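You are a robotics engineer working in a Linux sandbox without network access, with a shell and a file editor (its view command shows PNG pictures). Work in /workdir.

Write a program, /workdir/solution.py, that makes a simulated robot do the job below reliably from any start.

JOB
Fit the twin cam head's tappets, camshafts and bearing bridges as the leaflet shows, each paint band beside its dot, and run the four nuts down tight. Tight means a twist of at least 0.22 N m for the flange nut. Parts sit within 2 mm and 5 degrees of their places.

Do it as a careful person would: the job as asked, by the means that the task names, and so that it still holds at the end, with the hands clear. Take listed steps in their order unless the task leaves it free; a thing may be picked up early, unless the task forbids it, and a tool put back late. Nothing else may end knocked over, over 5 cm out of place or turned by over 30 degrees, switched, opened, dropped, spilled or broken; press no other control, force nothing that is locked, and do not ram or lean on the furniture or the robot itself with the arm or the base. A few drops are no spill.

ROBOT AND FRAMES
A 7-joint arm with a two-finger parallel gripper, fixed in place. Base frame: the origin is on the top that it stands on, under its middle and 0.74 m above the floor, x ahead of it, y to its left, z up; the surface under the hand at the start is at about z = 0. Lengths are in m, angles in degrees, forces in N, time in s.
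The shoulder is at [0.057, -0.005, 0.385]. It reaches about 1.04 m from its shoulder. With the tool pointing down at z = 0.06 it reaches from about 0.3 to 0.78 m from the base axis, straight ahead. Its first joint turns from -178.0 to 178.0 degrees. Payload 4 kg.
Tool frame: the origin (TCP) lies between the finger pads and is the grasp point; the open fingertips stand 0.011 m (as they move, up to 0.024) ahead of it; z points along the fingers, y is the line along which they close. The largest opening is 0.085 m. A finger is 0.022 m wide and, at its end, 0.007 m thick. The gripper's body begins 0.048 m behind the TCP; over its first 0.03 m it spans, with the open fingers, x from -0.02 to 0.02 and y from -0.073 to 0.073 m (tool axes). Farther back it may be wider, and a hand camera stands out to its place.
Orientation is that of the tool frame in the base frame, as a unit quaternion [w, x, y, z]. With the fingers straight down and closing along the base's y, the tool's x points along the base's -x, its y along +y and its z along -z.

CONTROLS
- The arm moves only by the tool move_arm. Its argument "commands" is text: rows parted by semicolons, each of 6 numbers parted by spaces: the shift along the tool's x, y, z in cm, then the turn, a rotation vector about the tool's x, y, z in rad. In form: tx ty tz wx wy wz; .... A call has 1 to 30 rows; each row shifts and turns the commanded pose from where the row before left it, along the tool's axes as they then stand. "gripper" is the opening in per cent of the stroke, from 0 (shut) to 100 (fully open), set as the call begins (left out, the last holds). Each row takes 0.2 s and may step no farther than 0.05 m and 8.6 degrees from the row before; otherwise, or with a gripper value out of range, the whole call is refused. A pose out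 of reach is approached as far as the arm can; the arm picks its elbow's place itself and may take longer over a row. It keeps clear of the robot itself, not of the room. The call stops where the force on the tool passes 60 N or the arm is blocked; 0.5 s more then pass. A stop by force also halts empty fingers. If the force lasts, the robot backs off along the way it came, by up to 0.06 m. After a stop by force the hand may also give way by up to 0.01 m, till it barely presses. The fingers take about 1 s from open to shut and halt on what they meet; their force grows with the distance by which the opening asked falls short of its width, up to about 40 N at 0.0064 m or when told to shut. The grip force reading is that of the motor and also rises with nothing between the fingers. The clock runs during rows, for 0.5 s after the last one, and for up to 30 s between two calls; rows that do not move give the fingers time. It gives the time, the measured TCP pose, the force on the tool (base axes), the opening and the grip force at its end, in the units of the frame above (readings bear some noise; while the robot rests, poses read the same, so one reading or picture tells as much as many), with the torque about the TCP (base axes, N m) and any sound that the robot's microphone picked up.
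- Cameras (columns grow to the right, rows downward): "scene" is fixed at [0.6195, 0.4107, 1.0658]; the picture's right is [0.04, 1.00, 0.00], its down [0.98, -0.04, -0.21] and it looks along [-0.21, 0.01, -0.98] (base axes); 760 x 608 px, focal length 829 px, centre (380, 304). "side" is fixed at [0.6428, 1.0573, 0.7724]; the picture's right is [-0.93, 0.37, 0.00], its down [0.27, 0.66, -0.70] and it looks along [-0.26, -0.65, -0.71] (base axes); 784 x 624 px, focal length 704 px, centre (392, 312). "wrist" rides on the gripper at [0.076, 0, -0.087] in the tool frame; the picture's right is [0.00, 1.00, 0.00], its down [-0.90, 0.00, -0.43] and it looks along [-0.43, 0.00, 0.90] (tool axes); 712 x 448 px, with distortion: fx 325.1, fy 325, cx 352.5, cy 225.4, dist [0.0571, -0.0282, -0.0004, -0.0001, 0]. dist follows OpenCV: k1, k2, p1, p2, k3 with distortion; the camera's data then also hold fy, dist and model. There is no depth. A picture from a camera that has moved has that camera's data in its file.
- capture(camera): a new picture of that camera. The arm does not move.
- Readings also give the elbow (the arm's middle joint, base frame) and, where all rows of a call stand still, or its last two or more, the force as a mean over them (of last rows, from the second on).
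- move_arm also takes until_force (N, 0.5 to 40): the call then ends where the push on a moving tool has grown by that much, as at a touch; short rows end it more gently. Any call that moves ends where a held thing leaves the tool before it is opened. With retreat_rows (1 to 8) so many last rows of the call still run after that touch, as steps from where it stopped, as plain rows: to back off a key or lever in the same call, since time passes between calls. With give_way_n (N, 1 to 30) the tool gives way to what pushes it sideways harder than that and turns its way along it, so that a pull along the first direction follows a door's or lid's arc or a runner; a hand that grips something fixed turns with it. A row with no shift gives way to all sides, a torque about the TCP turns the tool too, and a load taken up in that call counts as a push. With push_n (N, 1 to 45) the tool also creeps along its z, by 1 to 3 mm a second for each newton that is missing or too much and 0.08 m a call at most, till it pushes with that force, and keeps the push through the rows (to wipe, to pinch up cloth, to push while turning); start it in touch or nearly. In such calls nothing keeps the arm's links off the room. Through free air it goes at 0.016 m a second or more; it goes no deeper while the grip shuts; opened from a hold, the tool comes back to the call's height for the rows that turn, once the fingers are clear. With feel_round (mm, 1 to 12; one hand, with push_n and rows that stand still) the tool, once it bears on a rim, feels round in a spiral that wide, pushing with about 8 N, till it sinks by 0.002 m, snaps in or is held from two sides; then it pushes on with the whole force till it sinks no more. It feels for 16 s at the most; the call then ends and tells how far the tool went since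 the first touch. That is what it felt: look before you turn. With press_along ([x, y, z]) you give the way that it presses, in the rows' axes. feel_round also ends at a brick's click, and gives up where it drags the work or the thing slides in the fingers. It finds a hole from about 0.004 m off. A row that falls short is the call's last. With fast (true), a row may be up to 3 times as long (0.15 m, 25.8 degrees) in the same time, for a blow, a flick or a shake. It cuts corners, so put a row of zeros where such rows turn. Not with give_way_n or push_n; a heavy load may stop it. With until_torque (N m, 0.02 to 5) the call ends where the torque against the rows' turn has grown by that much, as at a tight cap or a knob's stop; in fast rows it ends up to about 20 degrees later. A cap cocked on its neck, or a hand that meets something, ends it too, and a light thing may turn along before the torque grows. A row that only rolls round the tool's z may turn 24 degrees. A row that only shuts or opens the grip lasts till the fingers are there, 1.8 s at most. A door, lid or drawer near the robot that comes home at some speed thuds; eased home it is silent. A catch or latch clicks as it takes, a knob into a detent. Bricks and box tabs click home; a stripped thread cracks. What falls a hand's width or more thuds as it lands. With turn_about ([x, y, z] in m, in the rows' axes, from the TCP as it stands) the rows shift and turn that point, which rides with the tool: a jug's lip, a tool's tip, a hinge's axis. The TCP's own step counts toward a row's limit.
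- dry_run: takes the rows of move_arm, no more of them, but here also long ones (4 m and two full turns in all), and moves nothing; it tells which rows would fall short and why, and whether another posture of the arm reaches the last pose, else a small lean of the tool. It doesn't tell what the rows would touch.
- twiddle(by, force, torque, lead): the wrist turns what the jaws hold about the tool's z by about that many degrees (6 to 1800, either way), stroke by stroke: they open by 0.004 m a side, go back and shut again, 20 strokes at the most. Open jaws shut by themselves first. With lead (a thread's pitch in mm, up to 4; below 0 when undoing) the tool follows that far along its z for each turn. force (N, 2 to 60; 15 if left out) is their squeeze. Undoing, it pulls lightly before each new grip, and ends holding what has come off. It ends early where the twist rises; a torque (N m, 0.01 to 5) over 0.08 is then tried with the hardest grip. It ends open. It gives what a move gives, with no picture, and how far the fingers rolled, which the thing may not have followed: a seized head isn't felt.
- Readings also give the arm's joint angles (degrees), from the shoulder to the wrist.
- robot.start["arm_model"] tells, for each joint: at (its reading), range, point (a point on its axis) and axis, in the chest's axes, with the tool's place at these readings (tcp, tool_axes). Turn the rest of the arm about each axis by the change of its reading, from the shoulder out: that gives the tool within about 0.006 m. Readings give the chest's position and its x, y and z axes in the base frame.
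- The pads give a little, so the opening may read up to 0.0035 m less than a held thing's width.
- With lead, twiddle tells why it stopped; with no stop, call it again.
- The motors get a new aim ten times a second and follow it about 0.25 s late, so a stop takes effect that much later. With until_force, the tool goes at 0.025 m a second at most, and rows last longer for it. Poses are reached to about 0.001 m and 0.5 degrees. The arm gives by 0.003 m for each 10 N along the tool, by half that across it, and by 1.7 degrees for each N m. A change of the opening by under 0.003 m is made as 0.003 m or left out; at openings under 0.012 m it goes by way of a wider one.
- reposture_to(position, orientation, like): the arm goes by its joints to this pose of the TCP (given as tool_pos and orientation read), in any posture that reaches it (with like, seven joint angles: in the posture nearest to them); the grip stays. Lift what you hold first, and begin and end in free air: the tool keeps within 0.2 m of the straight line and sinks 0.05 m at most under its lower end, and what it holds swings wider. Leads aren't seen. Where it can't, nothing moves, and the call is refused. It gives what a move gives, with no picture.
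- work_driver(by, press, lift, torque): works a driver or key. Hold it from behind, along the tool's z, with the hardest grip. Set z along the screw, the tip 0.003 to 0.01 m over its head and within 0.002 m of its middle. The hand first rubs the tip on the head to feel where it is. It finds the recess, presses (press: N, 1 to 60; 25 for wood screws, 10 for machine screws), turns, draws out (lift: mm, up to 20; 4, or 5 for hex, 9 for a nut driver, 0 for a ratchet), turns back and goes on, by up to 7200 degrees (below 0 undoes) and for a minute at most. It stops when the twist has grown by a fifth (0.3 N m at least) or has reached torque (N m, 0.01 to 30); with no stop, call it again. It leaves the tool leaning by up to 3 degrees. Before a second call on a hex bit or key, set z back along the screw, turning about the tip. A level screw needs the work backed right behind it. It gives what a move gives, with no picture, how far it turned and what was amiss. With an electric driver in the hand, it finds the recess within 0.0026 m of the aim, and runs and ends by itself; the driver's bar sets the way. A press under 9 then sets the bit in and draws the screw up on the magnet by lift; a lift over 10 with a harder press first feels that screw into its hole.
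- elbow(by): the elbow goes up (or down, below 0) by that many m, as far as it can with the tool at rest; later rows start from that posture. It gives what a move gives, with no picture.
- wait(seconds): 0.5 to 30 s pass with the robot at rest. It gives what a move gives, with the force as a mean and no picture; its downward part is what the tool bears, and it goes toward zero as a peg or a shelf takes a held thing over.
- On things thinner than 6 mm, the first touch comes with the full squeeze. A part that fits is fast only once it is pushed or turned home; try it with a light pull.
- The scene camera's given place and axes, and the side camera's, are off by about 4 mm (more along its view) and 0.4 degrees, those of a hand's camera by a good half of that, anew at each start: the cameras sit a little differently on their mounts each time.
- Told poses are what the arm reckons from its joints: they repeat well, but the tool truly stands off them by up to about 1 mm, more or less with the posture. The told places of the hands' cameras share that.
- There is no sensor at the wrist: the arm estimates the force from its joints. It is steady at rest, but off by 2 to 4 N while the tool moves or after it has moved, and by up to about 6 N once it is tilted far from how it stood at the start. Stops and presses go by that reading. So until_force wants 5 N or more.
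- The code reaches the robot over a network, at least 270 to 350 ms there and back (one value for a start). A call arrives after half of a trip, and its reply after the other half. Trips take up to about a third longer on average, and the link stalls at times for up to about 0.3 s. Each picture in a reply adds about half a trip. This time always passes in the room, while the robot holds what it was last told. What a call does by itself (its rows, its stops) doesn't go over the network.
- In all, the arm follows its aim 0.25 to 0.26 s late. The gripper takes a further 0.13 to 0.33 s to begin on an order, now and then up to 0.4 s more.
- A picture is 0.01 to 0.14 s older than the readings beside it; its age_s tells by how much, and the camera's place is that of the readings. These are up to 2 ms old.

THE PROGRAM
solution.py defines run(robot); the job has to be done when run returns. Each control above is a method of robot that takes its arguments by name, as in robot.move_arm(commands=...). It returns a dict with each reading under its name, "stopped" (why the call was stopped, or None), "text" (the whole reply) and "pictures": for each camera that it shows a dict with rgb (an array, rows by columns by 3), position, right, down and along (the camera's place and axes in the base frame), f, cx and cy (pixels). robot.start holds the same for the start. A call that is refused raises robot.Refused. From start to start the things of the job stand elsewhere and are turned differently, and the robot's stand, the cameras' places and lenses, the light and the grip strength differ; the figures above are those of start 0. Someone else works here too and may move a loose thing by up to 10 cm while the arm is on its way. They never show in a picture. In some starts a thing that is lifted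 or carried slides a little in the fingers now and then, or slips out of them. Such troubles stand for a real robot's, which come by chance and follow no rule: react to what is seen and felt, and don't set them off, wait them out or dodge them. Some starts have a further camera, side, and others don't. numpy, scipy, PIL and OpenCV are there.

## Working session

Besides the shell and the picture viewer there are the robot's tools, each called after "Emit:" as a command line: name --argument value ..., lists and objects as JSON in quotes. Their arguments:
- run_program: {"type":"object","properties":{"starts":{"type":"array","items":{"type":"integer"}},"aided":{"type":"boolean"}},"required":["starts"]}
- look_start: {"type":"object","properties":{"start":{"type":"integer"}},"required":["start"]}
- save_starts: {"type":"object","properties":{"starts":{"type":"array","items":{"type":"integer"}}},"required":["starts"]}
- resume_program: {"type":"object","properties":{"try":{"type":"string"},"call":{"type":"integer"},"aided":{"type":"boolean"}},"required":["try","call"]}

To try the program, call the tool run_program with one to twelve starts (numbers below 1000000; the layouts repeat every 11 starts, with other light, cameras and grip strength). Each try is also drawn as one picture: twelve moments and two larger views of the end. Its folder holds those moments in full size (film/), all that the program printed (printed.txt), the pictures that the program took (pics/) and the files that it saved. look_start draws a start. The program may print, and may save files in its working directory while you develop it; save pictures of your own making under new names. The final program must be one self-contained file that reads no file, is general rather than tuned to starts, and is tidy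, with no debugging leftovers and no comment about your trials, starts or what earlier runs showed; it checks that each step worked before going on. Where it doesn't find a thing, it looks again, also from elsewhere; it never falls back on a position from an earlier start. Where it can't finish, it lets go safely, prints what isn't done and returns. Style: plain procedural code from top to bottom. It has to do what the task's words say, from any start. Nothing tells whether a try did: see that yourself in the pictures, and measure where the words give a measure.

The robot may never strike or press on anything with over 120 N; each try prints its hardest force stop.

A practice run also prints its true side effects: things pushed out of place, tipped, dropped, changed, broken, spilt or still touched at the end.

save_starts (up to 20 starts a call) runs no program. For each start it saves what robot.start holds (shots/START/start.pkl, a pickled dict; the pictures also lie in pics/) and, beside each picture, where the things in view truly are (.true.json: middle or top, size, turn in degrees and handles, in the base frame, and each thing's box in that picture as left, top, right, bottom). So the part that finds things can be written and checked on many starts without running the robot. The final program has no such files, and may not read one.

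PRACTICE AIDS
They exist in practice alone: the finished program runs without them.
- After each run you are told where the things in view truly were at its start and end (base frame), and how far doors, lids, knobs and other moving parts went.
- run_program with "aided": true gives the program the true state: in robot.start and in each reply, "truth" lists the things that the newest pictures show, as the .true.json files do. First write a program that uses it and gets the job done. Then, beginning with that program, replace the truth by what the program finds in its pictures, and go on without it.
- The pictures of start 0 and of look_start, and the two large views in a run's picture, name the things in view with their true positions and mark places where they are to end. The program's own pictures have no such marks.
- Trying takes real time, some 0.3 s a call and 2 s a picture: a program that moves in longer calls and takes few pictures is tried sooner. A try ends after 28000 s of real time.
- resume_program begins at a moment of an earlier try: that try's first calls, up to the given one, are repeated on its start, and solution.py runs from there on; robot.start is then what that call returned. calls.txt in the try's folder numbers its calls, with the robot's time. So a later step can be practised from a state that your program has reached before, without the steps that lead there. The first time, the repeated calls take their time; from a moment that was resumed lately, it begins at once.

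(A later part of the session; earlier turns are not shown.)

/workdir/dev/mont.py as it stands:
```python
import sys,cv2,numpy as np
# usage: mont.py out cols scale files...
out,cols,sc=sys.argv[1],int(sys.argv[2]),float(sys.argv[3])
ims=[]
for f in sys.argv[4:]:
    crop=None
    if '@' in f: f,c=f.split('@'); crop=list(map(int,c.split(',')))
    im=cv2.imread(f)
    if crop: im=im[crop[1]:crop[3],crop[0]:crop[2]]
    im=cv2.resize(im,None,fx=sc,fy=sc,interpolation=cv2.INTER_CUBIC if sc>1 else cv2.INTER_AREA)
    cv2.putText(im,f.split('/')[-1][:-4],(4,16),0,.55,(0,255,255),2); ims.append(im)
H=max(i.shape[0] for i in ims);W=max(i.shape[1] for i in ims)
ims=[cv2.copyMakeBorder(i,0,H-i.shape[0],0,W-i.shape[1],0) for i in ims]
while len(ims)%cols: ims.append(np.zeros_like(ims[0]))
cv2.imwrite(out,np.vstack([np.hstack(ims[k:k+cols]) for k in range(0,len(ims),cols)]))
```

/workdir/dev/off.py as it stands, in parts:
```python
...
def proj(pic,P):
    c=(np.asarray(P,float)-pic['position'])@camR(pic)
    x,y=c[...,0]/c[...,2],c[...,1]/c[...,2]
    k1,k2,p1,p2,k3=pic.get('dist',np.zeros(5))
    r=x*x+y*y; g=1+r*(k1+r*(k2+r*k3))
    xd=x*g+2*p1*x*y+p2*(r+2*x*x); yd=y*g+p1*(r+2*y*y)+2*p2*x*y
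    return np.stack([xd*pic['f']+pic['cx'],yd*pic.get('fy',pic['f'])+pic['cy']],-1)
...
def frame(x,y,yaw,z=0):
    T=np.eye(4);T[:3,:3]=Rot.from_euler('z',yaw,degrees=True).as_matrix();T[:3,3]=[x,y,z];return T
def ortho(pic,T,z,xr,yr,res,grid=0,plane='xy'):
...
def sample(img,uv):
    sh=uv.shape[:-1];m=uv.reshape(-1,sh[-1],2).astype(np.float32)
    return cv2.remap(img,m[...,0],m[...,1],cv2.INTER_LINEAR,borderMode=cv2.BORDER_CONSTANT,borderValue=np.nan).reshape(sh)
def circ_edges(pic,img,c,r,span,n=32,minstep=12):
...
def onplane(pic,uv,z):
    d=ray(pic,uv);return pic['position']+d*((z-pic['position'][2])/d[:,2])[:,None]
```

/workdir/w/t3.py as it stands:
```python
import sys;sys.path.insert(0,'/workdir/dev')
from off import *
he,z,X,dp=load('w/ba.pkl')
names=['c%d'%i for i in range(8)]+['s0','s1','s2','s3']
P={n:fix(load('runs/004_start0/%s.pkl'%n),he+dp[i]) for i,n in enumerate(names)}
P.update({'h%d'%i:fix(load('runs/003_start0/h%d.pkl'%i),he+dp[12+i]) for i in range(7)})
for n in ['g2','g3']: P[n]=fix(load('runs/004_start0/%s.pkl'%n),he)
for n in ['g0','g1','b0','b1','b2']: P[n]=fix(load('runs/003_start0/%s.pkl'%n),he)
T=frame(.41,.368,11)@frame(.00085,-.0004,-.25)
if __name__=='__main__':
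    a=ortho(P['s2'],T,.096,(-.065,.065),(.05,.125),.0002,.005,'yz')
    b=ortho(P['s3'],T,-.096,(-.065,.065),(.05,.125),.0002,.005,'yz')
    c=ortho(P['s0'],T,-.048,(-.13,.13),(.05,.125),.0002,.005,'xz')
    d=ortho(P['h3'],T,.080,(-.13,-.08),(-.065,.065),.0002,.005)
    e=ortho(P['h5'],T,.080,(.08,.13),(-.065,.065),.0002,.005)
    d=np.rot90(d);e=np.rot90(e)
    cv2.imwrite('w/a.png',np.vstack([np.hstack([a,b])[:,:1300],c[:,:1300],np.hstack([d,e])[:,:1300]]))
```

View /workdir/w/a.png

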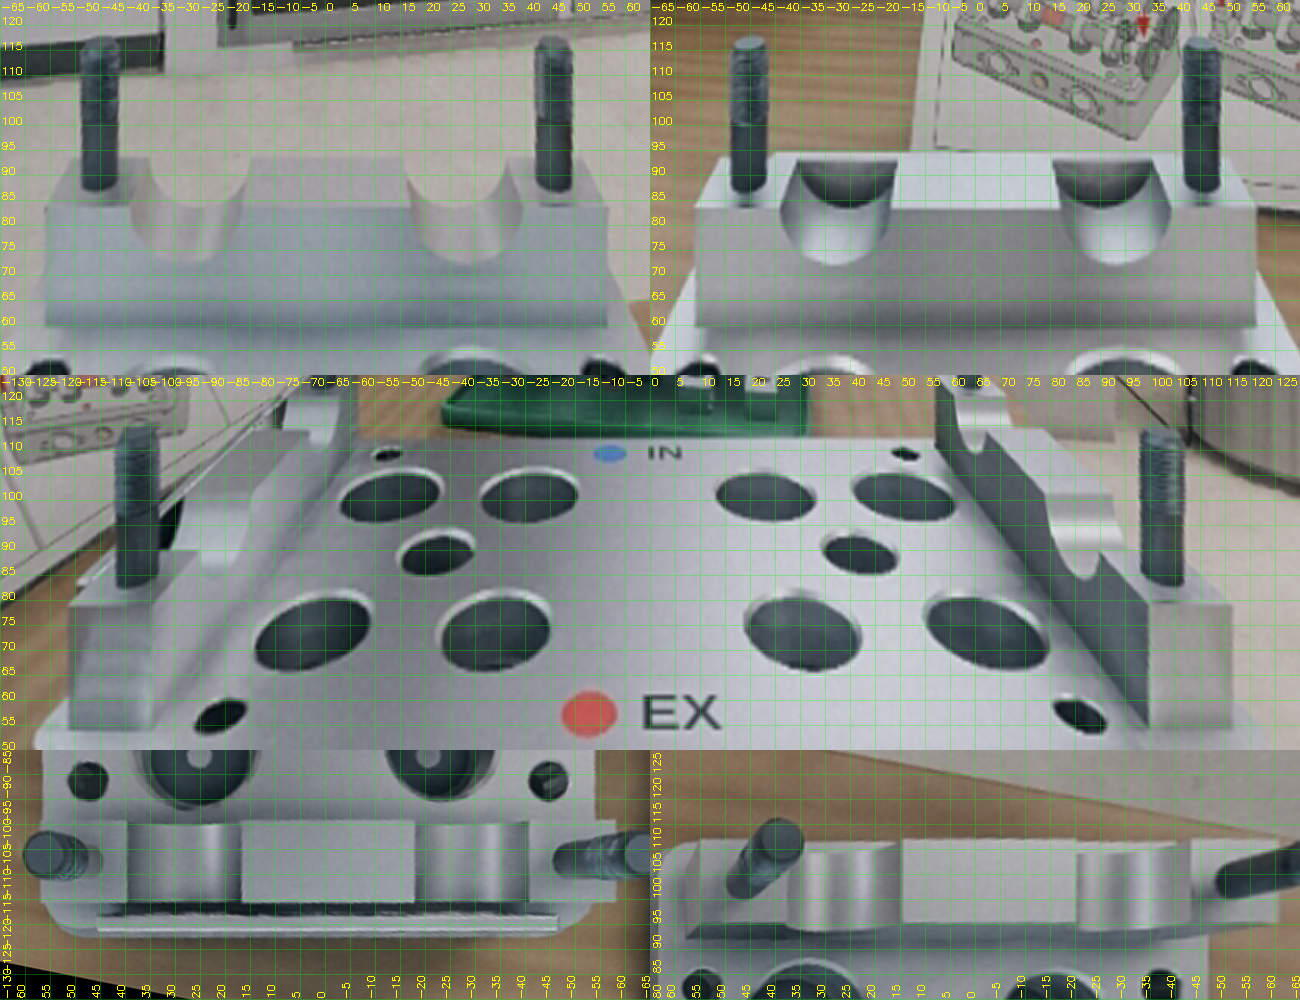

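```bash
cd /workdir; cat > w/t4.py <<'EOF'
import sys;sys.path.insert(0,'/workdir/w')
from t3 import *
Tc=frame(.302,.682,89)
a=ortho(P['g1'],Tc,.032,(-.13,.13),(-.03,.03),.0002,.005)
Te=frame(.358,.681,89)
b=ortho(P['g2'],Te,.032,(-.13,.13),(-.03,.03),.0002,.005)
c=ortho(P['g0'],Te,.032,(-.13,.13),(-.03,.03),.0002,.005)
Tb=frame(.431,.634,89)
d=ortho(P['g2'],Tb,.023,(-.065,.065),(-.02,.02),.0002,.005)
e=np.hstack([ortho(P['b2'],frame(*xy,96),.019,(-.0163,.0163),(-.01,.0101),.0001,0)[:200,:325] for xy in [(.437,.104),(.431,.154)]])
cv2.imwrite('w/a.png',np.vstack([a[:,:1300],b[:,:1300],c[:,:1300],np.hstack([d[:200,:650],e])]))
EOF
python3 w/t4.py
```

```text
(no output)
```

View /workdir/w/a.png

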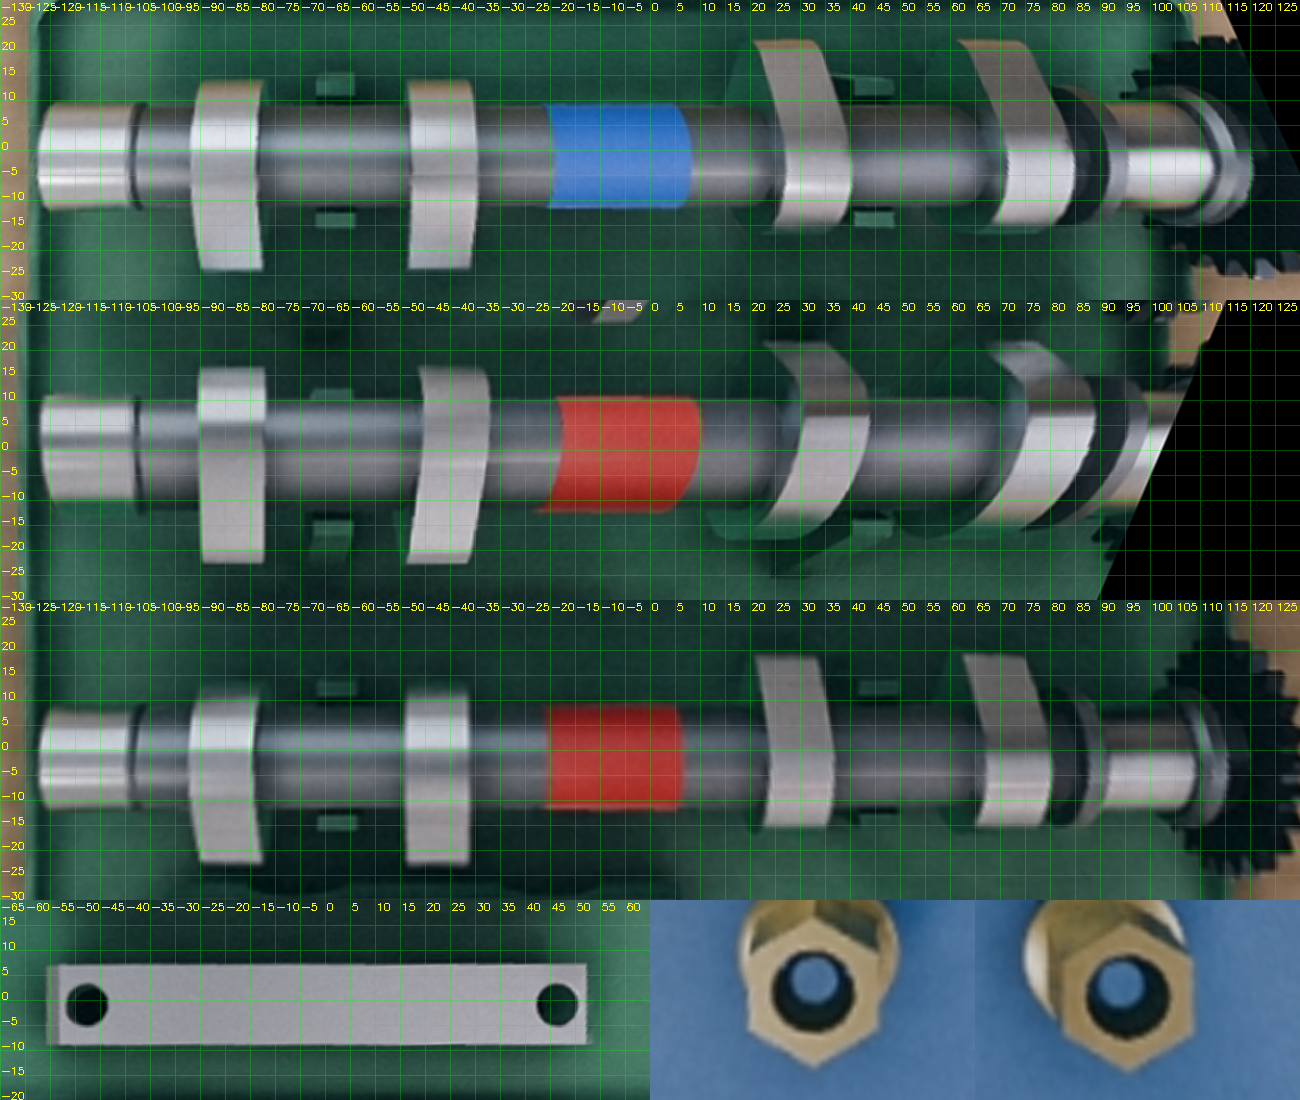

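```bash
cd /workdir; cat > w/t5.py <<'EOF'
import sys;sys.path.insert(0,'/workdir/w')
from t3 import *
# stud axes by dark-bar centroid across views
for sx in(-1,1):
  for sy in(-1,1):
    A=[];b=[]
    for n,p in P.items():
        if n[0] not in 'csh':continue
        c=T[:3,:3]@[sx*.103,sy*.048,.094]+T[:3,3];v=c-p['position'];h=v[:2]/np.linalg.norm(v[:2]);nrm=np.array([-h[1],h[0],0])
        if np.linalg.norm(v[:2])<.5*abs(v[2]):continue
        t=np.linspace(-.0065,.0065,131);zz=np.linspace(-.008,-.004,5)
        g=sample(p['rgb'].astype(np.float32).mean(2),proj(p,c+t[None,:,None]*nrm+zz[:,None,None]*np.array([0,0,1]))).mean(0)
        if not np.isfinite(g).all() or min(g[:10].mean(),g[-10:].mean())<g[45:85].mean()+50:continue
        d=np.gradient(g);l=t[d[:65].argmin()];r=t[65+d[65:].argmax()]
        A.append((T[:3,:3].T@nrm)[:2]);b.append((l+r)/2)
    x=np.linalg.lstsq(np.array(A),b,rcond=None)[0];print(len(A),(x+[sx*.103,sy*.048])*1000,r-l,(np.array(A)@x-b).std())
def disc(p,c,r,span,ch,sign):
    f=p['rgb'].astype(np.float32)@np.array(ch,np.float32)*sign
    for i in range(3):
        uv=circ_edges(p,f,c,r,span);Q=onplane(p,uv,c[2])
        s=least_squares(lambda x:np.hypot(*(Q[:,:2]-x[:2]).T)-x[2],[c[0],c[1],r],loss='soft_l1',f_scale=.0002);c=np.r_[s.x[:2],c[2]];r=s.x[2];span=max(.001,span/2)
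    return np.r_[c[:2],r]*1000
for n in ['b0','b1','b2']:
    print(n,[disc(P[n],np.array([x,y,.029]),.012,.003,[0,0,1],1).round(1) for x,y in [(.382,.098),(.376,.148)]],[disc(P[n],np.array([x,y,.019]),.0042,.0015,[1,0,0],1).round(1) for x,y in [(.437,.104),(.431,.154)]])
print([disc(P['b0'],np.array([x,y,.029]),.014,.003,[1,0,0],-1).round(1) for x,y in [(.327,.092),(.322,.142)]])
for n in ['g0','g1','g2']:
    print(n,[disc(P[n],np.array([x,y,.023]),.0043,.003,[1,0,0],1).round(1) for x,y in [(.3962,.5875),(.3978,.6825),(.4302,.5865),(.4318,.6815)]])
EOF
python3 w/t5.py
```

```text
9 [-102.4633  -47.2307] 0.0071 4.406531883594413e-05
9 [-102.6706   47.1967] 0.007399999999999999 7.060465384473838e-05
15 [102.6435 -47.238 ] 0.007299999999999999 9.739854482753606e-05
12 [102.4052  47.4363] 0.007299999999999998 0.0001264160051968833
b0 [array([382.1,  97.9,  11.8]), array([376.6, 147.1,  11.8])] [array([436.5, 103.8,   4.1]), array([431.2, 153.3,   4.1])]
b1 [array([381.5,  98.1,  11.7]), array([376.1, 146.9,  11.7])] [array([436. , 103.8,   4.2]), array([430.6, 153.1,   4.2])]
b2 [array([380.5,  98.5,  12.6]), array([376.5, 146.4,  11.7])] [array([436.1, 103.9,   4.1]), array([430.7, 152.9,   4.2])]
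[array([328.3,  92.2,  13.7]), array([322.9, 140.9,  13.7])]
g0 [array([397.3, 587.3,   4.1]), array([398.9, 681.5,   4.2]), array([431. , 586.7,   4.1]), array([432.7, 680.7,   4.1])]
g1 [array([396.1, 587.3,   4.2]), array([397.8, 681.1,   4.1]), array([429.8, 586.7,   4. ]), array([431.5, 680.6,   4.1])]
g2 [array([397.6, 586.9,   4.2]), array([399.1, 680.9,   4.2]), array([431.1, 586.2,   4.2]), array([432.7, 680.3,   4.2])]
```

```bash
cd /workdir; cat > dev/base1.py <<'EOF'
import numpy as np, cv2, pickle
from scipy.spatial.transform import Rotation as Rot
np.set_printoptions(precision=4, suppress=True, linewidth=200)
S = {}
LOG = open('log.txt', 'w')
def log(*a): print(*a, file=LOG, flush=True)
def q2R(q): return Rot.from_quat([q[1], q[2], q[3], q[0]]).as_matrix()
def down(yaw, tilt=0.0):
    c, s = np.cos(np.radians(yaw)), np.sin(np.radians(yaw))
    R = np.array([[c, s, 0], [s, -c, 0], [0, 0, -1.0]])
    return R @ Rot.from_rotvec([0, np.radians(tilt), 0]).as_matrix()
def note(r, tag='', sync=False):
    S['r'] = r
    S['p'] = np.array(r['tool_pos']); S['R'] = q2R(r['orientation'])
    if sync: S['cp'], S['cR'] = S['p'].copy(), S['R'].copy()
    skip = ('chest', 'elbow', 'orientation', 'joint', 'clock', 'tool_pos', 'wrist_force', 'torque', 'finger_gap', 'gripper_force', 'mean force')
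    log('%-7s %5.1f p%s e%s a%s F%s T%s gap %.1f gf %.0f' % (tag, r['clock'], (S['p'] * 1000).round(1), ((S['p'] - S['cp']) * 1000).round(1), np.degrees(Rot.from_matrix(S['R'] @ S['cR'].T).as_rotvec()).round(1), r['wrist_force'], r['torque'], r['finger_gap'] * 1000, r['gripper_force']), ' ; '.join(l for l in r['text'].split('\n') if not l.startswith(skip)))
    return r
def rows_to(p0, R0, p1, R1, step=0.04, turn=8.0):
    rv = Rot.from_matrix(R0.T @ R1).as_rotvec()
    n = max(1, int(np.ceil(np.linalg.norm(p1 - p0) / step)), int(np.ceil(np.degrees(np.linalg.norm(rv)) / turn)))
    out = []
    for i in range(n):
        R = R0 @ Rot.from_rotvec(rv * i / n).as_matrix()
        t = R.T @ (p1 - p0) / n * 100
        out.append(' '.join('%.4f' % v for v in t) + ' ' + ' '.join('%.6f' % v for v in rv / n))
    return out
def go(p, R=None, step=0.04, tag='go', turn=8.0, **kw):
    robot = S['robot']
    p = np.array(p, float); R = S['cR'] if R is None else R
    rows = rows_to(S['cp'], S['cR'], p, R, step, turn)
    p0 = S['cp']; S['cp'], S['cR'] = p, R
    while rows:
        r = note(robot.move_arm(commands='; '.join(rows[:30]), **kw), tag)
        rows = rows[30:]
        if r['stopped']:
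            d = p - p0
            if np.linalg.norm(d) > 1e-4: S['cp'] = p0 + d * ((S['p'] - p0) @ d) / (d @ d)
            else: S['cR'] = S['R']
            break
    return r
def still(n=1, tag='still', sync=False, **kw):
    return note(S['robot'].move_arm(commands='; '.join(['0 0 0 0 0 0'] * n), **kw), tag, sync)
def grip(mm): return still(gripper=mm / .852, tag='grip')
def snap(name, cam='wrist'):
    r = S['robot'].capture(camera=cam)
    pic = dict(r['pictures'][cam]); pic['p'] = S['p']; pic['R'] = S['R']; pic['truth'] = r.get('truth'); pic['gap'] = S['r']['finger_gap']
    pickle.dump(pic, open(name + '.pkl', 'wb'))
    cv2.imwrite(name + '.png', pic['rgb'][:, :, ::-1])
    return pic
def begin(robot):
    S['robot'] = robot; note(robot.start, 'start', True)
HY = 10.75
H = Rot.from_euler('z', HY, degrees=True).as_matrix(); hc = np.array([0.41091, 0.36777, 0])
W = lambda x, y, z: hc + H @ [x, y, z]
def V(x, y, z): return np.array([x, y, z])
EOF
cat > dev/e3.py <<'EOF'
def run(robot):
    begin(robot)
    R = down(HY)
    go([.4, .2, .25], down(100)); go([.3765, .147, .15], R, gripper=45)
    for z in (.1, .07, .065, .06, .055, .05, .048, .046, .044, .042): go([.3765, .147, z])
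    snap('t0'); grip(0); snap('t1'); go([.3765, .147, .16]); snap('t2')
    go(W(.034, -.028, .16)); go(W(.034, -.028, .105)); snap('t3')
    go(W(.034, -.028, .0855), until_force=8, step=.003, tag='ins'); snap('t4')
    grip(34); go(W(.034, -.028, .13)); snap('t5'); grip(0)
    go(W(.034, -.028, .09)); go(W(.034, -.028, .07), until_force=8, step=.003, tag='push'); go(W(.034, -.028, .16), gripper=50); snap('t6')
    # bridge
    go(W(.034, -.028, .2)); b = V(.4319, .6333, 0); Rb = down(89 - 0)
    go(b + [0, 0, .16], down(89), gripper=33); go(b + [0, 0, .07]); snap('b0')
    go(b + [0, 0, .16]); 
    go(b + [0, 0, .16], down(89)); go(b + [0, 0, .034]); grip(0); snap('b1')
    go(b + [0, 0, .18]); snap('b2')
    go(W(.1025, 0, .18), down(HY + 90)); go(W(.1025, 0, .15)); snap('b3')
    go(W(.1025, 0, .11), until_force=8, step=.003, tag='ins'); snap('b4')
    grip(26); go(W(.1025, 0, .18)); snap('b5')
    n = V(.4362, .1039, 0)
    go(n + [0, 0, .18], down(6)); go(n + [0, 0, .06]); snap('n0'); go(n + [0, 0, .037]); grip(0); snap('n1'); go(n + [0, 0, .18]); snap('n2')
    go(W(.1025, -.0473, .18), down(HY)); go(W(.1025, -.0473, .147)); snap('n3')
EOF
cat dev/base1.py dev/e3.py > solution.py
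```

```text
(no output)
```

Emit:
run_program --starts '[0]' --aided true

```text
start 0: the program ran to its end; ended at 86 s after 60 calls; force stops 0; side effects: cam nut is still touched; picture: runs/005_start0/film.png
truly, at the start (base frame, m): twin cam head middle [0.41, 0.368, 0.058], turned 11.0 degrees; inlet tappet middle [0.333, 0.043, 0.017], turned 96.0 degrees; inlet tappet middle [0.327, 0.092, 0.017], turned 96.0 degrees; inlet tappet middle [0.322, 0.142, 0.017], turned 96.0 degrees; inlet tappet middle [0.316, 0.192, 0.017], turned 96.0 degrees; inlet camshaft middle [0.302, 0.682, 0.032], turned 89.0 degrees; exhaust tappet middle [0.387, 0.049, 0.017], turned 96.0 degrees; exhaust tappet middle [0.382, 0.098, 0.017], turned 96.0 degrees; exhaust tappet middle [0.376, 0.148, 0.017], turned 96.0 degrees; exhaust tappet middle [0.371, 0.198, 0.017], turned 96.0 degrees; exhaust camshaft middle [0.358, 0.681, 0.032], turned 89.0 degrees; bearing bridge middle [0.397, 0.635, 0.014], turned -1.0 degrees; bearing bridge middle [0.431, 0.634, 0.014], turned -1.0 degrees; flange nut middle [0.442, 0.055, 0.015], turned 96.0 degrees; flange nut middle [0.437, 0.104, 0.015], turned 96.0 degrees; flange nut middle [0.431, 0.154, 0.015], turned 96.0 degrees
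truly, at the end (base frame, m): twin cam head middle [0.41, 0.366, 0.058], turned 10.0 degrees; inlet tappet middle [0.333, 0.042, 0.017], turned 96.0 degrees; inlet tappet middle [0.327, 0.092, 0.017], turned 96.0 degrees; inlet tappet middle [0.322, 0.142, 0.017], turned 96.0 degrees; inlet tappet middle [0.316, 0.192, 0.017], turned 96.0 degrees; inlet camshaft middle [0.301, 0.68, 0.032], turned 88.0 degrees; exhaust tappet middle [0.387, 0.049, 0.017], turned 96.0 degrees; exhaust tappet middle [0.382, 0.098, 0.017], turned 96.0 degrees; exhaust tappet middle [0.448, 0.345, 0.058], turned 94.0 degrees; exhaust tappet middle [0.371, 0.198, 0.017], turned 96.0 degrees; exhaust camshaft middle [0.357, 0.679, 0.032], turned 88.0 degrees; bearing bridge middle [0.395, 0.632, 0.014], turned -2.0 degrees; bearing bridge middle [0.511, 0.384, 0.095], turned 10.0 degrees; flange nut middle [0.442, 0.054, 0.015], turned 96.0 degrees; flange nut middle [0.52, 0.34, 0.128], turned 101.0 degrees; flange nut middle [0.431, 0.154, 0.015], turned 96.0 degrees
```

```bash
cd /workdir; R=runs/005_start0; sed 's/the force on the tool changed.*/FORCE/' $R/log.txt | tr -s ' ' | cut -c1-170; C=@196,130,516,400; python3 dev/mont.py w/a.png 4 1.1 $R/{t1,t3,t4,t5,t6,b1,b3,b4,b5,n1,n2,n3}.png$C
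```

```text
start 0.0 p[450.8 92.6 358.1] e[0. 0. 0.] a[0. 0. 0.] F[0.0, 0.0, 0.0] T[0.0, 0.0, 0.0] gap 85.2 gf 0 
go 3.0 p[399.5 200.2 249.7] e[-0.5 0.2 -0.3] a[-0.3 -0.2 -0. ] F[0.8, 1.1, -1.4] T[-0.15, 0.07, 0.11] gap 85.2 gf 0 
go 6.3 p[376.6 146.7 151.2] e[ 0.1 -0.3 1.2] a[0.1 0.1 0. ] F[0.7, 0.6, 0.0] T[-0.1, 0.13, 0.07] gap 38.0 gf 0 
go 7.6 p[376.4 146.7 100.3] e[-0.1 -0.3 0.3] a[0.1 0.1 0.3] F[0.6, 0.2, -1.1] T[0.09, 0.0, 0.04] gap 38.0 gf 0 
go 8.6 p[376.9 146.8 70.6] e[ 0.4 -0.2 0.6] a[0.1 0.1 0.4] F[1.4, 1.4, -0.3] T[-0.11, 0.08, 0.05] gap 38.0 gf 0 
go 9.7 p[376.8 147. 65.3] e[0.3 0. 0.3] a[0.1 0.1 0.3] F[0.9, 1.0, 0.6] T[-0.11, 0.07, 0.03] gap 38.0 gf 0 
go 10.8 p[376.6 146.9 60.3] e[ 0.1 -0.1 0.3] a[0.1 0.1 0.3] F[1.2, 0.5, -2.3] T[0.0, 0.1, 0.06] gap 38.0 gf 0 
go 11.8 p[377. 147.1 55.8] e[0.5 0.1 0.8] a[0.1 0. 0.3] F[0.4, -0.4, -1.0] T[0.15, -0.01, 0.1] gap 38.0 gf 0 
go 12.9 p[376.6 146.9 50.3] e[ 0.1 -0.1 0.3] a[0.1 0.1 0.3] F[1.0, 0.6, 0.0] T[0.01, 0.15, 0.1] gap 38.0 gf 0 
go 13.9 p[376.8 146.9 48.8] e[ 0.3 -0.1 0.8] a[0.1 0. 0.3] F[0.9, 0.8, 0.7] T[0.01, 0.15, 0.02] gap 38.0 gf 0 
go 15.0 p[376.7 146.6 46.5] e[ 0.2 -0.4 0.5] a[0.1 0. 0.3] F[0.3, -0.1, 1.0] T[0.16, 0.07, 0.07] gap 38.0 gf 0 
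go 16.1 p[376.5 146.9 44.4] e[ 0. -0.1 0.4] a[0.1 0. 0.3] F[1.9, -0.2, 0.5] T[0.14, 0.26, 0.05] gap 38.0 gf 0 
go 17.1 p[376.7 147.1 42.1] e[0.2 0.1 0.1] a[0.1 0.1 0.3] F[0.2, -0.3, -1.2] T[0.1, 0.0, -0.02] gap 38.0 gf 0 
grip 19.5 p[376.9 147. 43. ] e[0.4 0. 1. ] a[ 0.1 0. -0.2] F[0.2, -0.6, -2.3] T[0.17, -0.02, -0.03] gap 24.1 gf 39 
go 21.8 p[376.4 147.1 160.6] e[-0.1 0.1 0.6] a[ 0.1 0. -0.2] F[0.3, 1.1, -2.1] T[-0.12, 0.0, 0.13] gap 24.1 gf 40 
go 24.5 p[450.3 346.2 160. ] e[ 0.8 -0.4 0. ] a[ 0.1 0. -0.2] F[1.3, 1.7, -2.1] T[-0.21, 0.07, 0.05] gap 24.1 gf 39 
go 25.8 p[450.7 346.9 105.1] e[1.2 0.3 0.1] a[ 0.1 0. -0.2] F[0.2, -0.6, -2.0] T[0.14, 0.1, 0.06] gap 24.1 gf 41 
ins 28.6 p[449.8 346.9 86.1] e[0.3 0.3 0.6] a[ 0.2 0. -0.2] F[0.6, 4.1, -1.0] T[-0.09, 0.07, 0.04] gap 24.1 gf 40 
grip 30.6 p[449.8 346.8 85.7] e[0.3 0.2 0.2] a[-0.2 0.1 -0.2] F[1.9, 0.5, 0.3] T[0.01, 0.24, 0.0] gap 34.5 gf 0 
go 31.9 p[450. 346.2 130.3] e[ 0.5 -0.4 0.3] a[-0.2 -0. -0.2] F[-0.7, 0.9, -2.3] T[0.0, -0.08, -0.08] gap 34.5 gf 0 
grip 34.0 p[449.9 346.6 129.9] e[ 0.4 -0. -0.1] a[-0.2 0.1 -0.2] F[-0.5, 0.9, -2.2] T[0.03, -0.06, -0.07] gap 0.0 gf 29 
go 35.3 p[450. 346.6 93.4] e[ 0.5 -0. 3.4] a[-0.2 -0. -0.2] F[-1.8, -1.0, 6.9] T[-0.04, -0.01, 0.09] gap 0.0 gf 30 
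push 36.8 p[450. 346.7 93.5] e[ 0.5 0.1 23.5] a[-0.2 0.1 -0.2] F[-0.3, 0.9, 1.2] T[-0.05, 0.03, 0.02] gap 0.0 gf 29 stopped in row 3: FORCE
go 38.5 p[449.7 346.9 159.8] e[ 0.2 0.3 -0.2] a[-0.1 -0.1 0.3] F[2.0, 0.3, -2.3] T[0.04, 0.24, -0.05] gap 42.8 gf 0 
go 40.3 p[450.3 347.1 199.7] e[ 0.8 0.5 -0.3] a[-0.1 -0.1 0.3] F[1.6, 1.0, -1.2] T[-0.01, 0.24, 0.1] gap 42.8 gf 0 
go 45.2 p[431.2 631.5 158.7] e[-0.7 -1.8 -1.3] a[ 0.4 -0.2 0.1] F[0.6, 1.1, -1.3] T[-0.01, 0.09, -0.06] gap 27.9 gf 0 
go 48.1 p[432.5 633.5 69.3] e[ 0.6 0.2 -0.7] a[-0.1 -0.2 0. ] F[0.7, 0.9, -0.8] T[-0.06, 0.16, -0.02] gap 27.9 gf 0 
go 51.4 p[431. 631.2 159.1] e[-0.9 -2.1 -0.9] a[ 0.2 -0.3 0. ] F[0.8, 0.5, -1.4] T[0.03, 0.09, 0.07] gap 27.9 gf 0 
go 52.6 p[431.3 630.9 159. ] e[-0.6 -2.4 -1. ] a[ 0.2 -0.3 0. ] F[1.2, 0.6, -0.6] T[-0.03, 0.14, 0.07] gap 27.9 gf 0 
go 55.0 p[433.9 635.4 35.8] e[2. 2.1 1.8] a[ 0.5 -0.2 0. ] F[1.0, -0.6, 3.5] T[0.45, 0.09, 0.01] gap 27.9 gf 0 
grip 56.7 p[433.5 637. 35.5] e[1.6 3.7 1.5] a[0.9 0.1 0.1] F[-0.4, -0.5, 5.1] T[0.29, 0.27, 0.01] gap 16.0 gf 40 
go 60.1 p[431.4 631.6 153.9] e[ -0.5 -1.7 -26.1] a[ 0.2 -0.4 0. ] F[-0.3, 0.9, -1.2] T[0.0, -0.14, -0.01] gap 16.0 gf 40 out of reach, approached as far as the arm can: r
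go 63.5 p[510.2 385.4 153.8] e[ -1.4 -1.5 -26.2] a[ 0.5 -0.1 -0.2] F[1.4, 2.3, -1.2] T[-0.08, 0.1, 0.0] gap 16.0 gf 40 
go 64.6 p[511.7 387.8 122.9] e[ 0.1 0.9 -27.1] a[ 0.5 -0.3 -0.2] F[3.4, 4.6, -2.0] T[0.0, 0.11, -0.04] gap 16.0 gf 39 
ins 67.2 p[511.8 386.1 114.7] e[ 0.2 -0.8 4.7] a[ 0.5 -0.1 -0.2] F[1.1, 1.8, 1.3] T[0.1, 0.08, 0.12] gap 16.0 gf 40 stopped in row 6: FORCE
grip 69.3 p[511.7 384.9 114.5] e[ 0.1 -2. -0.2] a[ 0.5 -0.1 -0.2] F[0.8, 0.7, -0.2] T[0.05, 0.06, 0.14] gap 26.0 gf 0 
go 70.5 p[510.8 384.4 179.8] e[-0.8 -2.5 -0.2] a[ 0.6 -0.2 -0.2] F[1.3, 0.7, -1.5] T[0.05, 0.19, 0.1] gap 26.0 gf 0 
go 74.3 p[434.8 102. 178.9] e[-1.4 -1.9 -1.1] a[ 0.6 -0.3 -0.2] F[1.3, 1.9, -0.2] T[-0.09, 0.16, 0.11] gap 26.0 gf 0 
go 75.9 p[435.5 102.3 57.5] e[-0.7 -1.6 -2.5] a[ 0.4 -0.2 -0. ] F[0.4, 0.7, -2.0] T[0.05, 0.04, 0.06] gap 26.0 gf 0 
go 77.5 p[436.3 101.9 34.8] e[ 0.1 -2. -2.2] a[ 0.4 -0.2 -0. ] F[1.3, 2.2, -1.6] T[-0.28, 0.14, 0.01] gap 26.0 gf 0 
grip 79.2 p[436.1 102.1 35.2] e[-0.1 -1.8 -1.8] a[ 0.5 -0.3 -0. ] F[1.2, 2.4, -1.5] T[-0.27, 0.11, 0.01] gap 16.4 gf 40 
go 81.4 p[434.9 102. 178.5] e[-1.3 -1.9 -1.5] a[ 0.5 -0.3 -0. ] F[1.3, 0.4, -1.6] T[-0.02, 0.16, 0.09] gap 16.4 gf 40 
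go 84.2 p[519.3 338.3 178.9] e[-1.1 -2.1 -1.1] a[ 0.1 0. -0.3] F[1.0, 1.9, -1.3] T[-0.17, 0.07, 0.0] gap 16.4 gf 40 
go 85.3 p[520.3 339. 146.7] e[-0.1 -1.4 -0.3] a[ 0.2 -0.1 -0.3] F[0.6, 0.5, -1.6] T[0.03, 0.01, 0.07] gap 16.4 gf 40 
```

View /workdir/w/a.png

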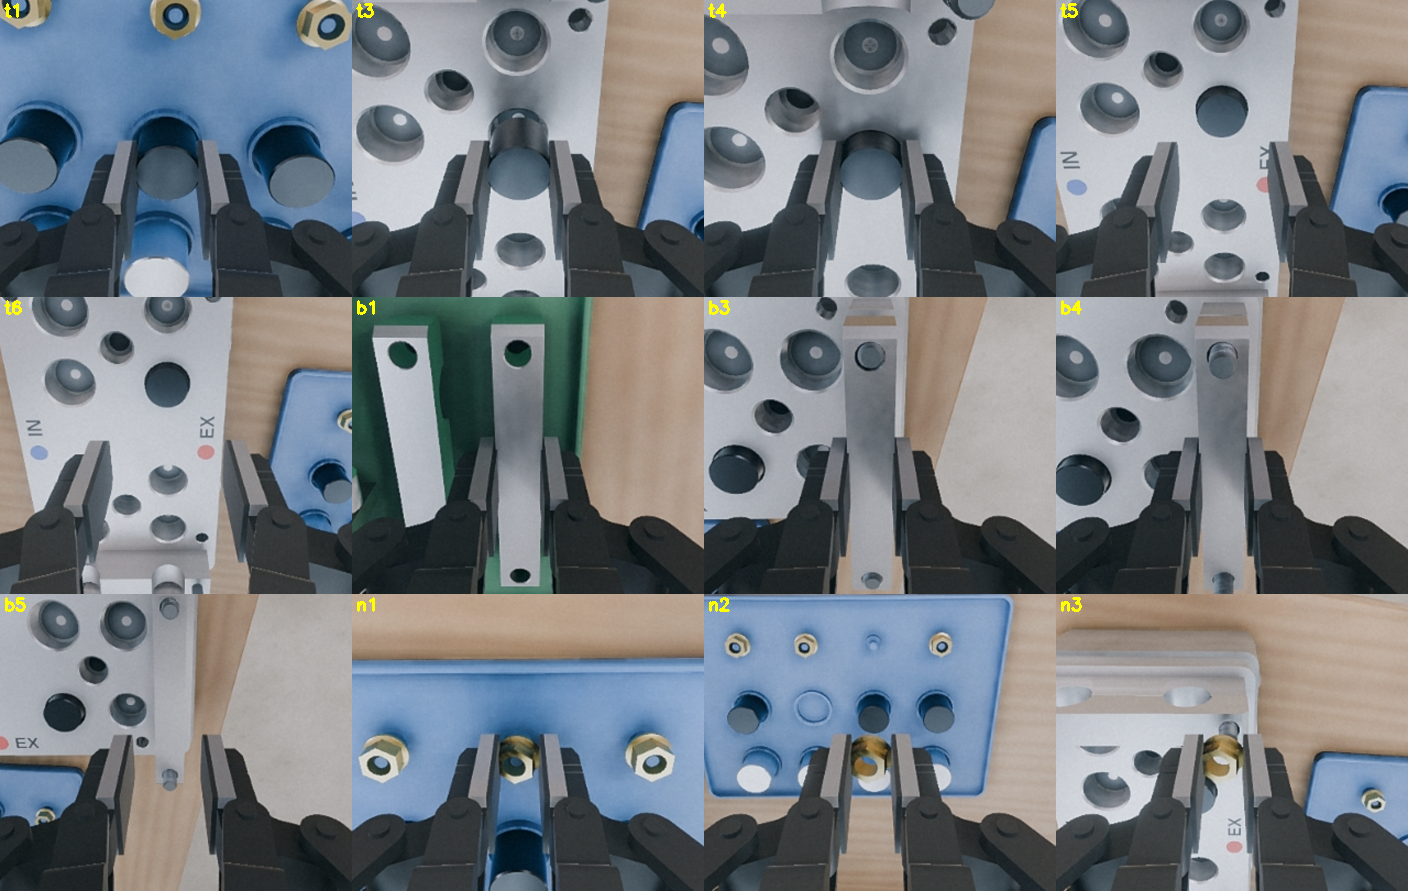

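```bash
cd /workdir; grep "out of reach" runs/005_start0/log.txt | cut -c130-; cat > dev/e4.py <<'EOF'
def run(robot):
    begin(robot)
    go([.4, .3, .25], down(89))
    R = down(89, 12); c = V(.3592, .6725 + .008, .032); off = -R[:, 2] * .016
    go(c + off + [0, 0, .15], R, gripper=42); go(c + off + [0, 0, .04]); snap('k0'); go(c + off); grip(0); snap('k1')
    go(c + off + [0, 0, .15]); still(4); snap('k2')
    R = down(HY, 12); c = W(.008, -.028, .084); off = -R[:, 2] * .016
    go(c + off + [0, 0, .1], R); go(c + off + [0, 0, .02]); snap('k3')
    go(c + off - [0, 0, .003], until_force=8, step=.003, tag='ins'); snap('k4'); grip(32); go(c + off + [0, 0, .1]); snap('k5')
    R = down(89, 12); c = V(.4319, .6333, .023); off = -R[:, 2] * .012
    go(c + off + [0, 0, .15], R, gripper=33); go(c + off + [0, 0, .03]); go(c + off); grip(0); snap('b1'); go(c + off + [0, 0, .15])
    R = down(HY + 90, 12); c = W(.1025, 0, .102); off = -R[:, 2] * .012
    go(c + off + [0, 0, .07], R); go(c + off + [0, 0, .036]); snap('b3')
    go(c + off - [0, 0, .003], until_force=8, step=.003, tag='ins'); snap('b4'); grip(24); go(c + off + [0, 0, .07]); snap('b5')
    n = V(.4362, .1039, 0)
    go(n + [0, 0, .18], down(6)); go(n + [0, 0, .06]); go(n + [0, 0, .0378]); grip(0); snap('n1'); go(n + [0, 0, .18])
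    go(W(.1025, -.0473, .18), down(HY + 90)); go(W(.1025, -.0473, .147)); snap('n3')
    go(W(.1025, -.0473, .130), until_force=6, step=.002, tag='ins'); snap('n4')
EOF
cat dev/base1.py dev/e4.py > solution.py
```

```text
out of reach, approached as far as the arm can: row 4 (row 4: joint 4 at its end (1 is at the shoulder); short by 0.025 m and 0.0 degrees)
```

Emit:
run_program --starts '[0]' --aided true

```text
start 0: the program ran to its end; ended at 68 s after 43 calls; force stops 0; side effects: cam nut is still touched; picture: runs/006_start0/film.png
truly, at the start (base frame, m): twin cam head middle [0.41, 0.368, 0.058], turned 11.0 degrees; inlet tappet middle [0.333, 0.043, 0.017], turned 96.0 degrees; inlet tappet middle [0.327, 0.092, 0.017], turned 96.0 degrees; inlet tappet middle [0.322, 0.142, 0.017], turned 96.0 degrees; inlet tappet middle [0.316, 0.192, 0.017], turned 96.0 degrees; inlet camshaft middle [0.302, 0.682, 0.032], turned 89.0 degrees; exhaust tappet middle [0.387, 0.049, 0.017], turned 96.0 degrees; exhaust tappet middle [0.382, 0.098, 0.017], turned 96.0 degrees; exhaust tappet middle [0.376, 0.148, 0.017], turned 96.0 degrees; exhaust tappet middle [0.371, 0.198, 0.017], turned 96.0 degrees; exhaust camshaft middle [0.358, 0.681, 0.032], turned 89.0 degrees; bearing bridge middle [0.397, 0.635, 0.014], turned -1.0 degrees; bearing bridge middle [0.431, 0.634, 0.014], turned -1.0 degrees; flange nut middle [0.442, 0.055, 0.015], turned 96.0 degrees; flange nut middle [0.437, 0.104, 0.015], turned 96.0 degrees; flange nut middle [0.431, 0.154, 0.015], turned 96.0 degrees
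truly, at the end (base frame, m): twin cam head middle [0.41, 0.368, 0.058], turned 11.0 degrees; inlet tappet middle [0.333, 0.042, 0.017], turned 96.0 degrees; inlet tappet middle [0.327, 0.092, 0.017], turned 96.0 degrees; inlet tappet middle [0.322, 0.142, 0.017], turned 96.0 degrees; inlet tappet middle [0.316, 0.192, 0.017], turned 96.0 degrees; inlet camshaft middle [0.302, 0.682, 0.032], turned 89.0 degrees; exhaust tappet middle [0.387, 0.048, 0.017], turned 96.0 degrees; exhaust tappet middle [0.382, 0.098, 0.017], turned 96.0 degrees; exhaust tappet middle [0.376, 0.148, 0.017], turned 96.0 degrees; exhaust tappet middle [0.371, 0.198, 0.017], turned 96.0 degrees; exhaust camshaft middle [0.423, 0.342, 0.086], turned 11.0 degrees; bearing bridge middle [0.397, 0.635, 0.014], turned -1.0 degrees; bearing bridge middle [0.511, 0.387, 0.095], turned 11.0 degrees; flange nut middle [0.442, 0.054, 0.015], turned 96.0 degrees; flange nut middle [0.52, 0.341, 0.116], turned -170.0 degrees; flange nut middle [0.431, 0.154, 0.015], turned 96.0 degrees
```

```bash
cd /workdir; R=runs/006_start0; sed 's/the force on the tool changed.*/FORCE/' $R/log.txt | tr -s ' ' | cut -c1-150 | grep -A1 -B1 -E "^(ins|grip)"; tail -3 $R/calls.txt; C=@196,100,516,400; python3 dev/mont.py w/a.png 4 1.1 $R/{k1,k3,k4,k5,b3,b5,n1,n4}.png$C
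```

```text
go 9.3 p[359.9 678.9 50. ] e[0.8 1.7 2.3] a[ 0.2 -0. -0.1] F[1.1, 1.5, -0.1] T[-0.11, -0.01, -0.01] gap 36.0 gf 0 
grip 11.1 p[358.9 677.6 47.5] e[-0.2 0.4 -0.2] a[ 0. 0.1 -0. ] F[-0.2, 0.3, -1.1] T[0.04, -0.06, 0.05] gap 20.0 gf 40 
go 13.5 p[360.4 677.7 198.5] e[1.3 0.5 0.8] a[ 0. -0. -0.2] F[0.8, 0.0, -3.3] T[0.1, 0.07, -0.04] gap 20.0 gf 40 
--
go 19.9 p[421.4 341.1 119.7] e[ 0.7 -0. 0. ] a[-0.1 0.1 0.2] F[0.1, 2.2, -4.5] T[-0.21, 0.17, -0.07] gap 19.6 gf 40 
ins 23.1 p[420.6 341.8 101.2] e[-0.1 0.7 4.5] a[-0.2 -0. -0. ] F[0.0, 0.9, -2.4] T[-0.21, 0.26, 0.21] gap 19.6 gf 40 stopped in row 8: FORCE
grip 25.1 p[421.4 341.7 101.2] e[0.7 0.6 0. ] a[-0.2 -0.1 0.1] F[1.2, 1.4, -1.2] T[-0.16, 0.07, 0.09] gap 32.0 gf 0 
go 26.6 p[420.8 341.8 200.2] e[0.1 0.7 0.5] a[-0.1 -0.2 0.1] F[0.5, 0.9, -2.2] T[0.06, -0.11, -0.04] gap 32.0 gf 0 
--
go 32.7 p[433. 631.3 35.3] e[1.1 0.5 0.6] a[ 0.1 0. -0.1] F[2.2, 1.2, 0.1] T[0.02, 0.0, 0.06] gap 27.9 gf 0 
grip 34.4 p[431.4 631.3 33.4] e[-0.5 0.5 -1.3] a[ 0. -0. -0.1] F[1.2, -0.1, -1.0] T[0.14, 0.12, 0.03] gap 16.0 gf 39 
go 36.7 p[432.1 630.7 184.6] e[ 0.2 -0.1 -0.1] a[ 0. -0.1 0. ] F[0.3, 1.5, -1.7] T[-0.12, 0.08, -0.07] gap 16.0 gf 39 
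--
go 40.2 p[512.6 385. 150.4] e[0.5 0.6 0.7] a[-0. -0.1 -0.1] F[0.8, 0.9, -1.4] T[-0.01, 0.15, 0.17] gap 16.0 gf 40 
ins 44.4 p[513.1 384.8 114.2] e[1. 0.4 3.5] a[ 0.2 -0.1 0. ] F[-2.2, 0.1, 4.7] T[-0.26, -0.14, 0.08] gap 16.0 gf 40 
grip 46.9 p[513.1 385. 114.2] e[1. 0.6 3.5] a[ 0.3 -0. 0. ] F[-0.3, 1.8, -1.5] T[0.15, -0.03, 0.05] gap 24.1 gf 0 
go 48.9 p[513.1 384.2 182.8] e[ 1. -0.2 -0.9] a[-0.2 -0.1 0. ] F[-0.8, 0.9, -2.2] T[-0.02, -0.16, 0.08] gap 24.1 gf 0 
--
go 56.0 p[436.5 103.2 38.4] e[ 0.3 -0.7 0.6] a[-0.2 0.2 0.1] F[1.9, 2.3, -0.4] T[-0.27, 0.18, 0.08] gap 24.1 gf 0 
grip 57.6 p[436.6 103.2 38.8] e[ 0.4 -0.7 1. ] a[-0.2 0.2 0.1] F[2.1, 2.6, 0.1] T[-0.31, 0.19, 0.07] gap 13.3 gf 40 
go 60.0 p[437. 104.3 181.3] e[0.8 0.4 1.3] a[-0.2 0.2 0.1] F[0.8, 1.1, -1.6] T[-0.14, 0.13, -0.01] gap 13.3 gf 39 
--
go 65.1 p[521.9 340.2 147.5] e[ 1.5 -0.2 0.5] a[-0. 0.2 0.1] F[0.9, 1.1, -0.5] T[-0.11, 0.08, 0.05] gap 13.3 gf 40 
ins 67.7 p[521.2 340.3 139. ] e[ 0.8 -0.1 9. ] a[-0. 0.2 -0. ] F[2.2, 2.1, -0.9] T[-0.23, 0.26, 0.15] gap 13.3 gf 39 stopped in row 6: FORCE
41 65.4 s capture
42 67.7 s move_arm
43 68.0 s capture
```

View /workdir/w/a.png

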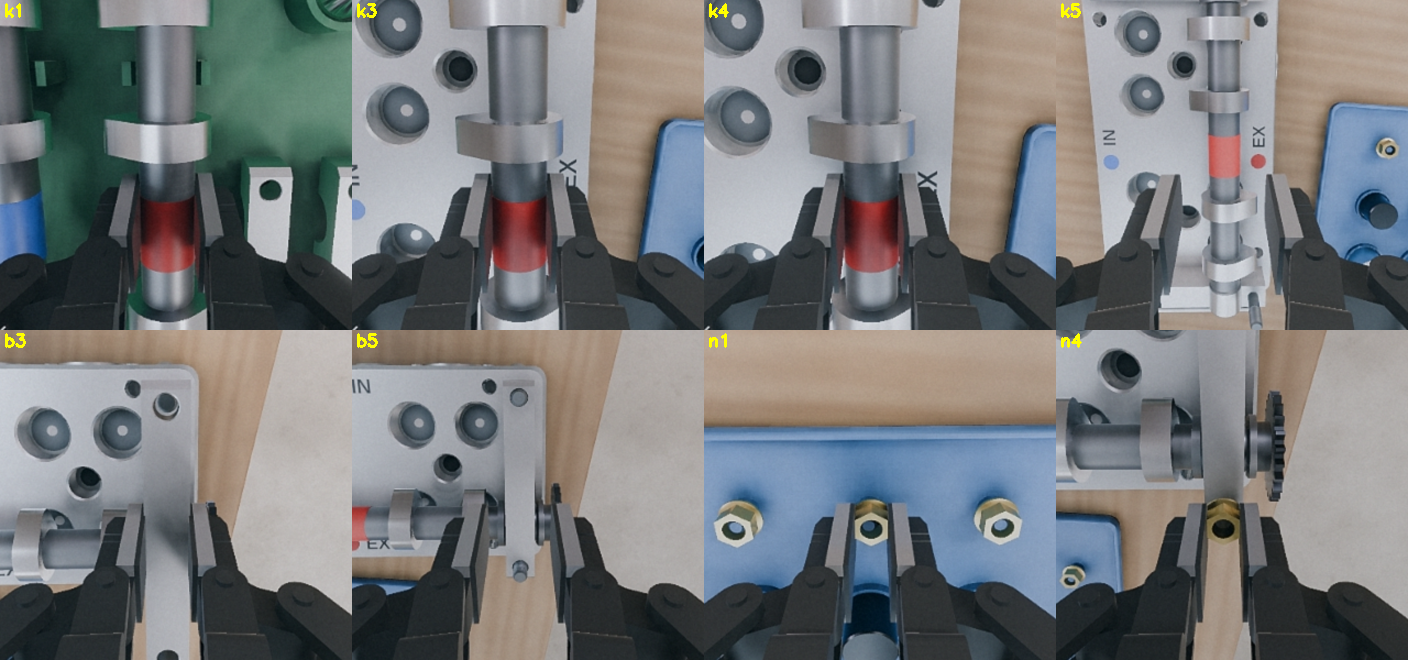

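```bash
cd /workdir; cat > dev/e5.py <<'EOF'
def run(robot):
    begin(robot)
    for i in range(4):
        r = note(robot.twiddle(by=1800, lead=1.25, torque=0.35), 'tw', True); snap('w%d' % i)
EOF
cat dev/base1.py dev/e5.py > solution.py
```

```text
(no output)
```

Emit:
resume_program --try "runs/006_start0" --call 42 --aided true

```text
start 0: the program ran to its end; ended at 316 s after 8 calls; force stops 0; side effects: cam head is still touched; picture: runs/007_start0/film.png
truly, at the start (base frame, m): twin cam head middle [0.41, 0.368, 0.058], turned 11.0 degrees; inlet tappet middle [0.333, 0.043, 0.017], turned 96.0 degrees; inlet tappet middle [0.327, 0.092, 0.017], turned 96.0 degrees; inlet tappet middle [0.322, 0.142, 0.017], turned 96.0 degrees; inlet tappet middle [0.316, 0.192, 0.017], turned 96.0 degrees; inlet camshaft middle [0.302, 0.682, 0.032], turned 89.0 degrees; exhaust tappet middle [0.387, 0.049, 0.017], turned 96.0 degrees; exhaust tappet middle [0.382, 0.098, 0.017], turned 96.0 degrees; exhaust tappet middle [0.376, 0.148, 0.017], turned 96.0 degrees; exhaust tappet middle [0.371, 0.198, 0.017], turned 96.0 degrees; exhaust camshaft middle [0.358, 0.681, 0.032], turned 89.0 degrees; bearing bridge middle [0.397, 0.635, 0.014], turned -1.0 degrees; bearing bridge middle [0.431, 0.634, 0.014], turned -1.0 degrees; flange nut middle [0.442, 0.055, 0.015], turned 96.0 degrees; flange nut middle [0.437, 0.104, 0.015], turned 96.0 degrees; flange nut middle [0.431, 0.154, 0.015], turned 96.0 degrees
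truly, at the end (base frame, m): twin cam head middle [0.41, 0.365, 0.058], turned 10.0 degrees; inlet tappet middle [0.333, 0.042, 0.017], turned 96.0 degrees; inlet tappet middle [0.327, 0.092, 0.017], turned 96.0 degrees; inlet tappet middle [0.322, 0.142, 0.017], turned 96.0 degrees; inlet tappet middle [0.316, 0.192, 0.017], turned 96.0 degrees; inlet camshaft middle [0.302, 0.682, 0.032], turned 89.0 degrees; exhaust tappet middle [0.387, 0.048, 0.017], turned 96.0 degrees; exhaust tappet middle [0.382, 0.098, 0.017], turned 96.0 degrees; exhaust tappet middle [0.376, 0.148, 0.017], turned 96.0 degrees; exhaust tappet middle [0.371, 0.198, 0.017], turned 96.0 degrees; exhaust camshaft middle [0.422, 0.339, 0.086], turned 10.0 degrees; bearing bridge middle [0.397, 0.635, 0.014], turned -1.0 degrees; bearing bridge middle [0.511, 0.382, 0.095], turned 10.0 degrees; flange nut middle [0.442, 0.054, 0.015], turned 96.0 degrees; flange nut middle [0.519, 0.336, 0.108], turned 171.0 degrees; flange nut middle [0.431, 0.154, 0.015], turned 96.0 degrees
```

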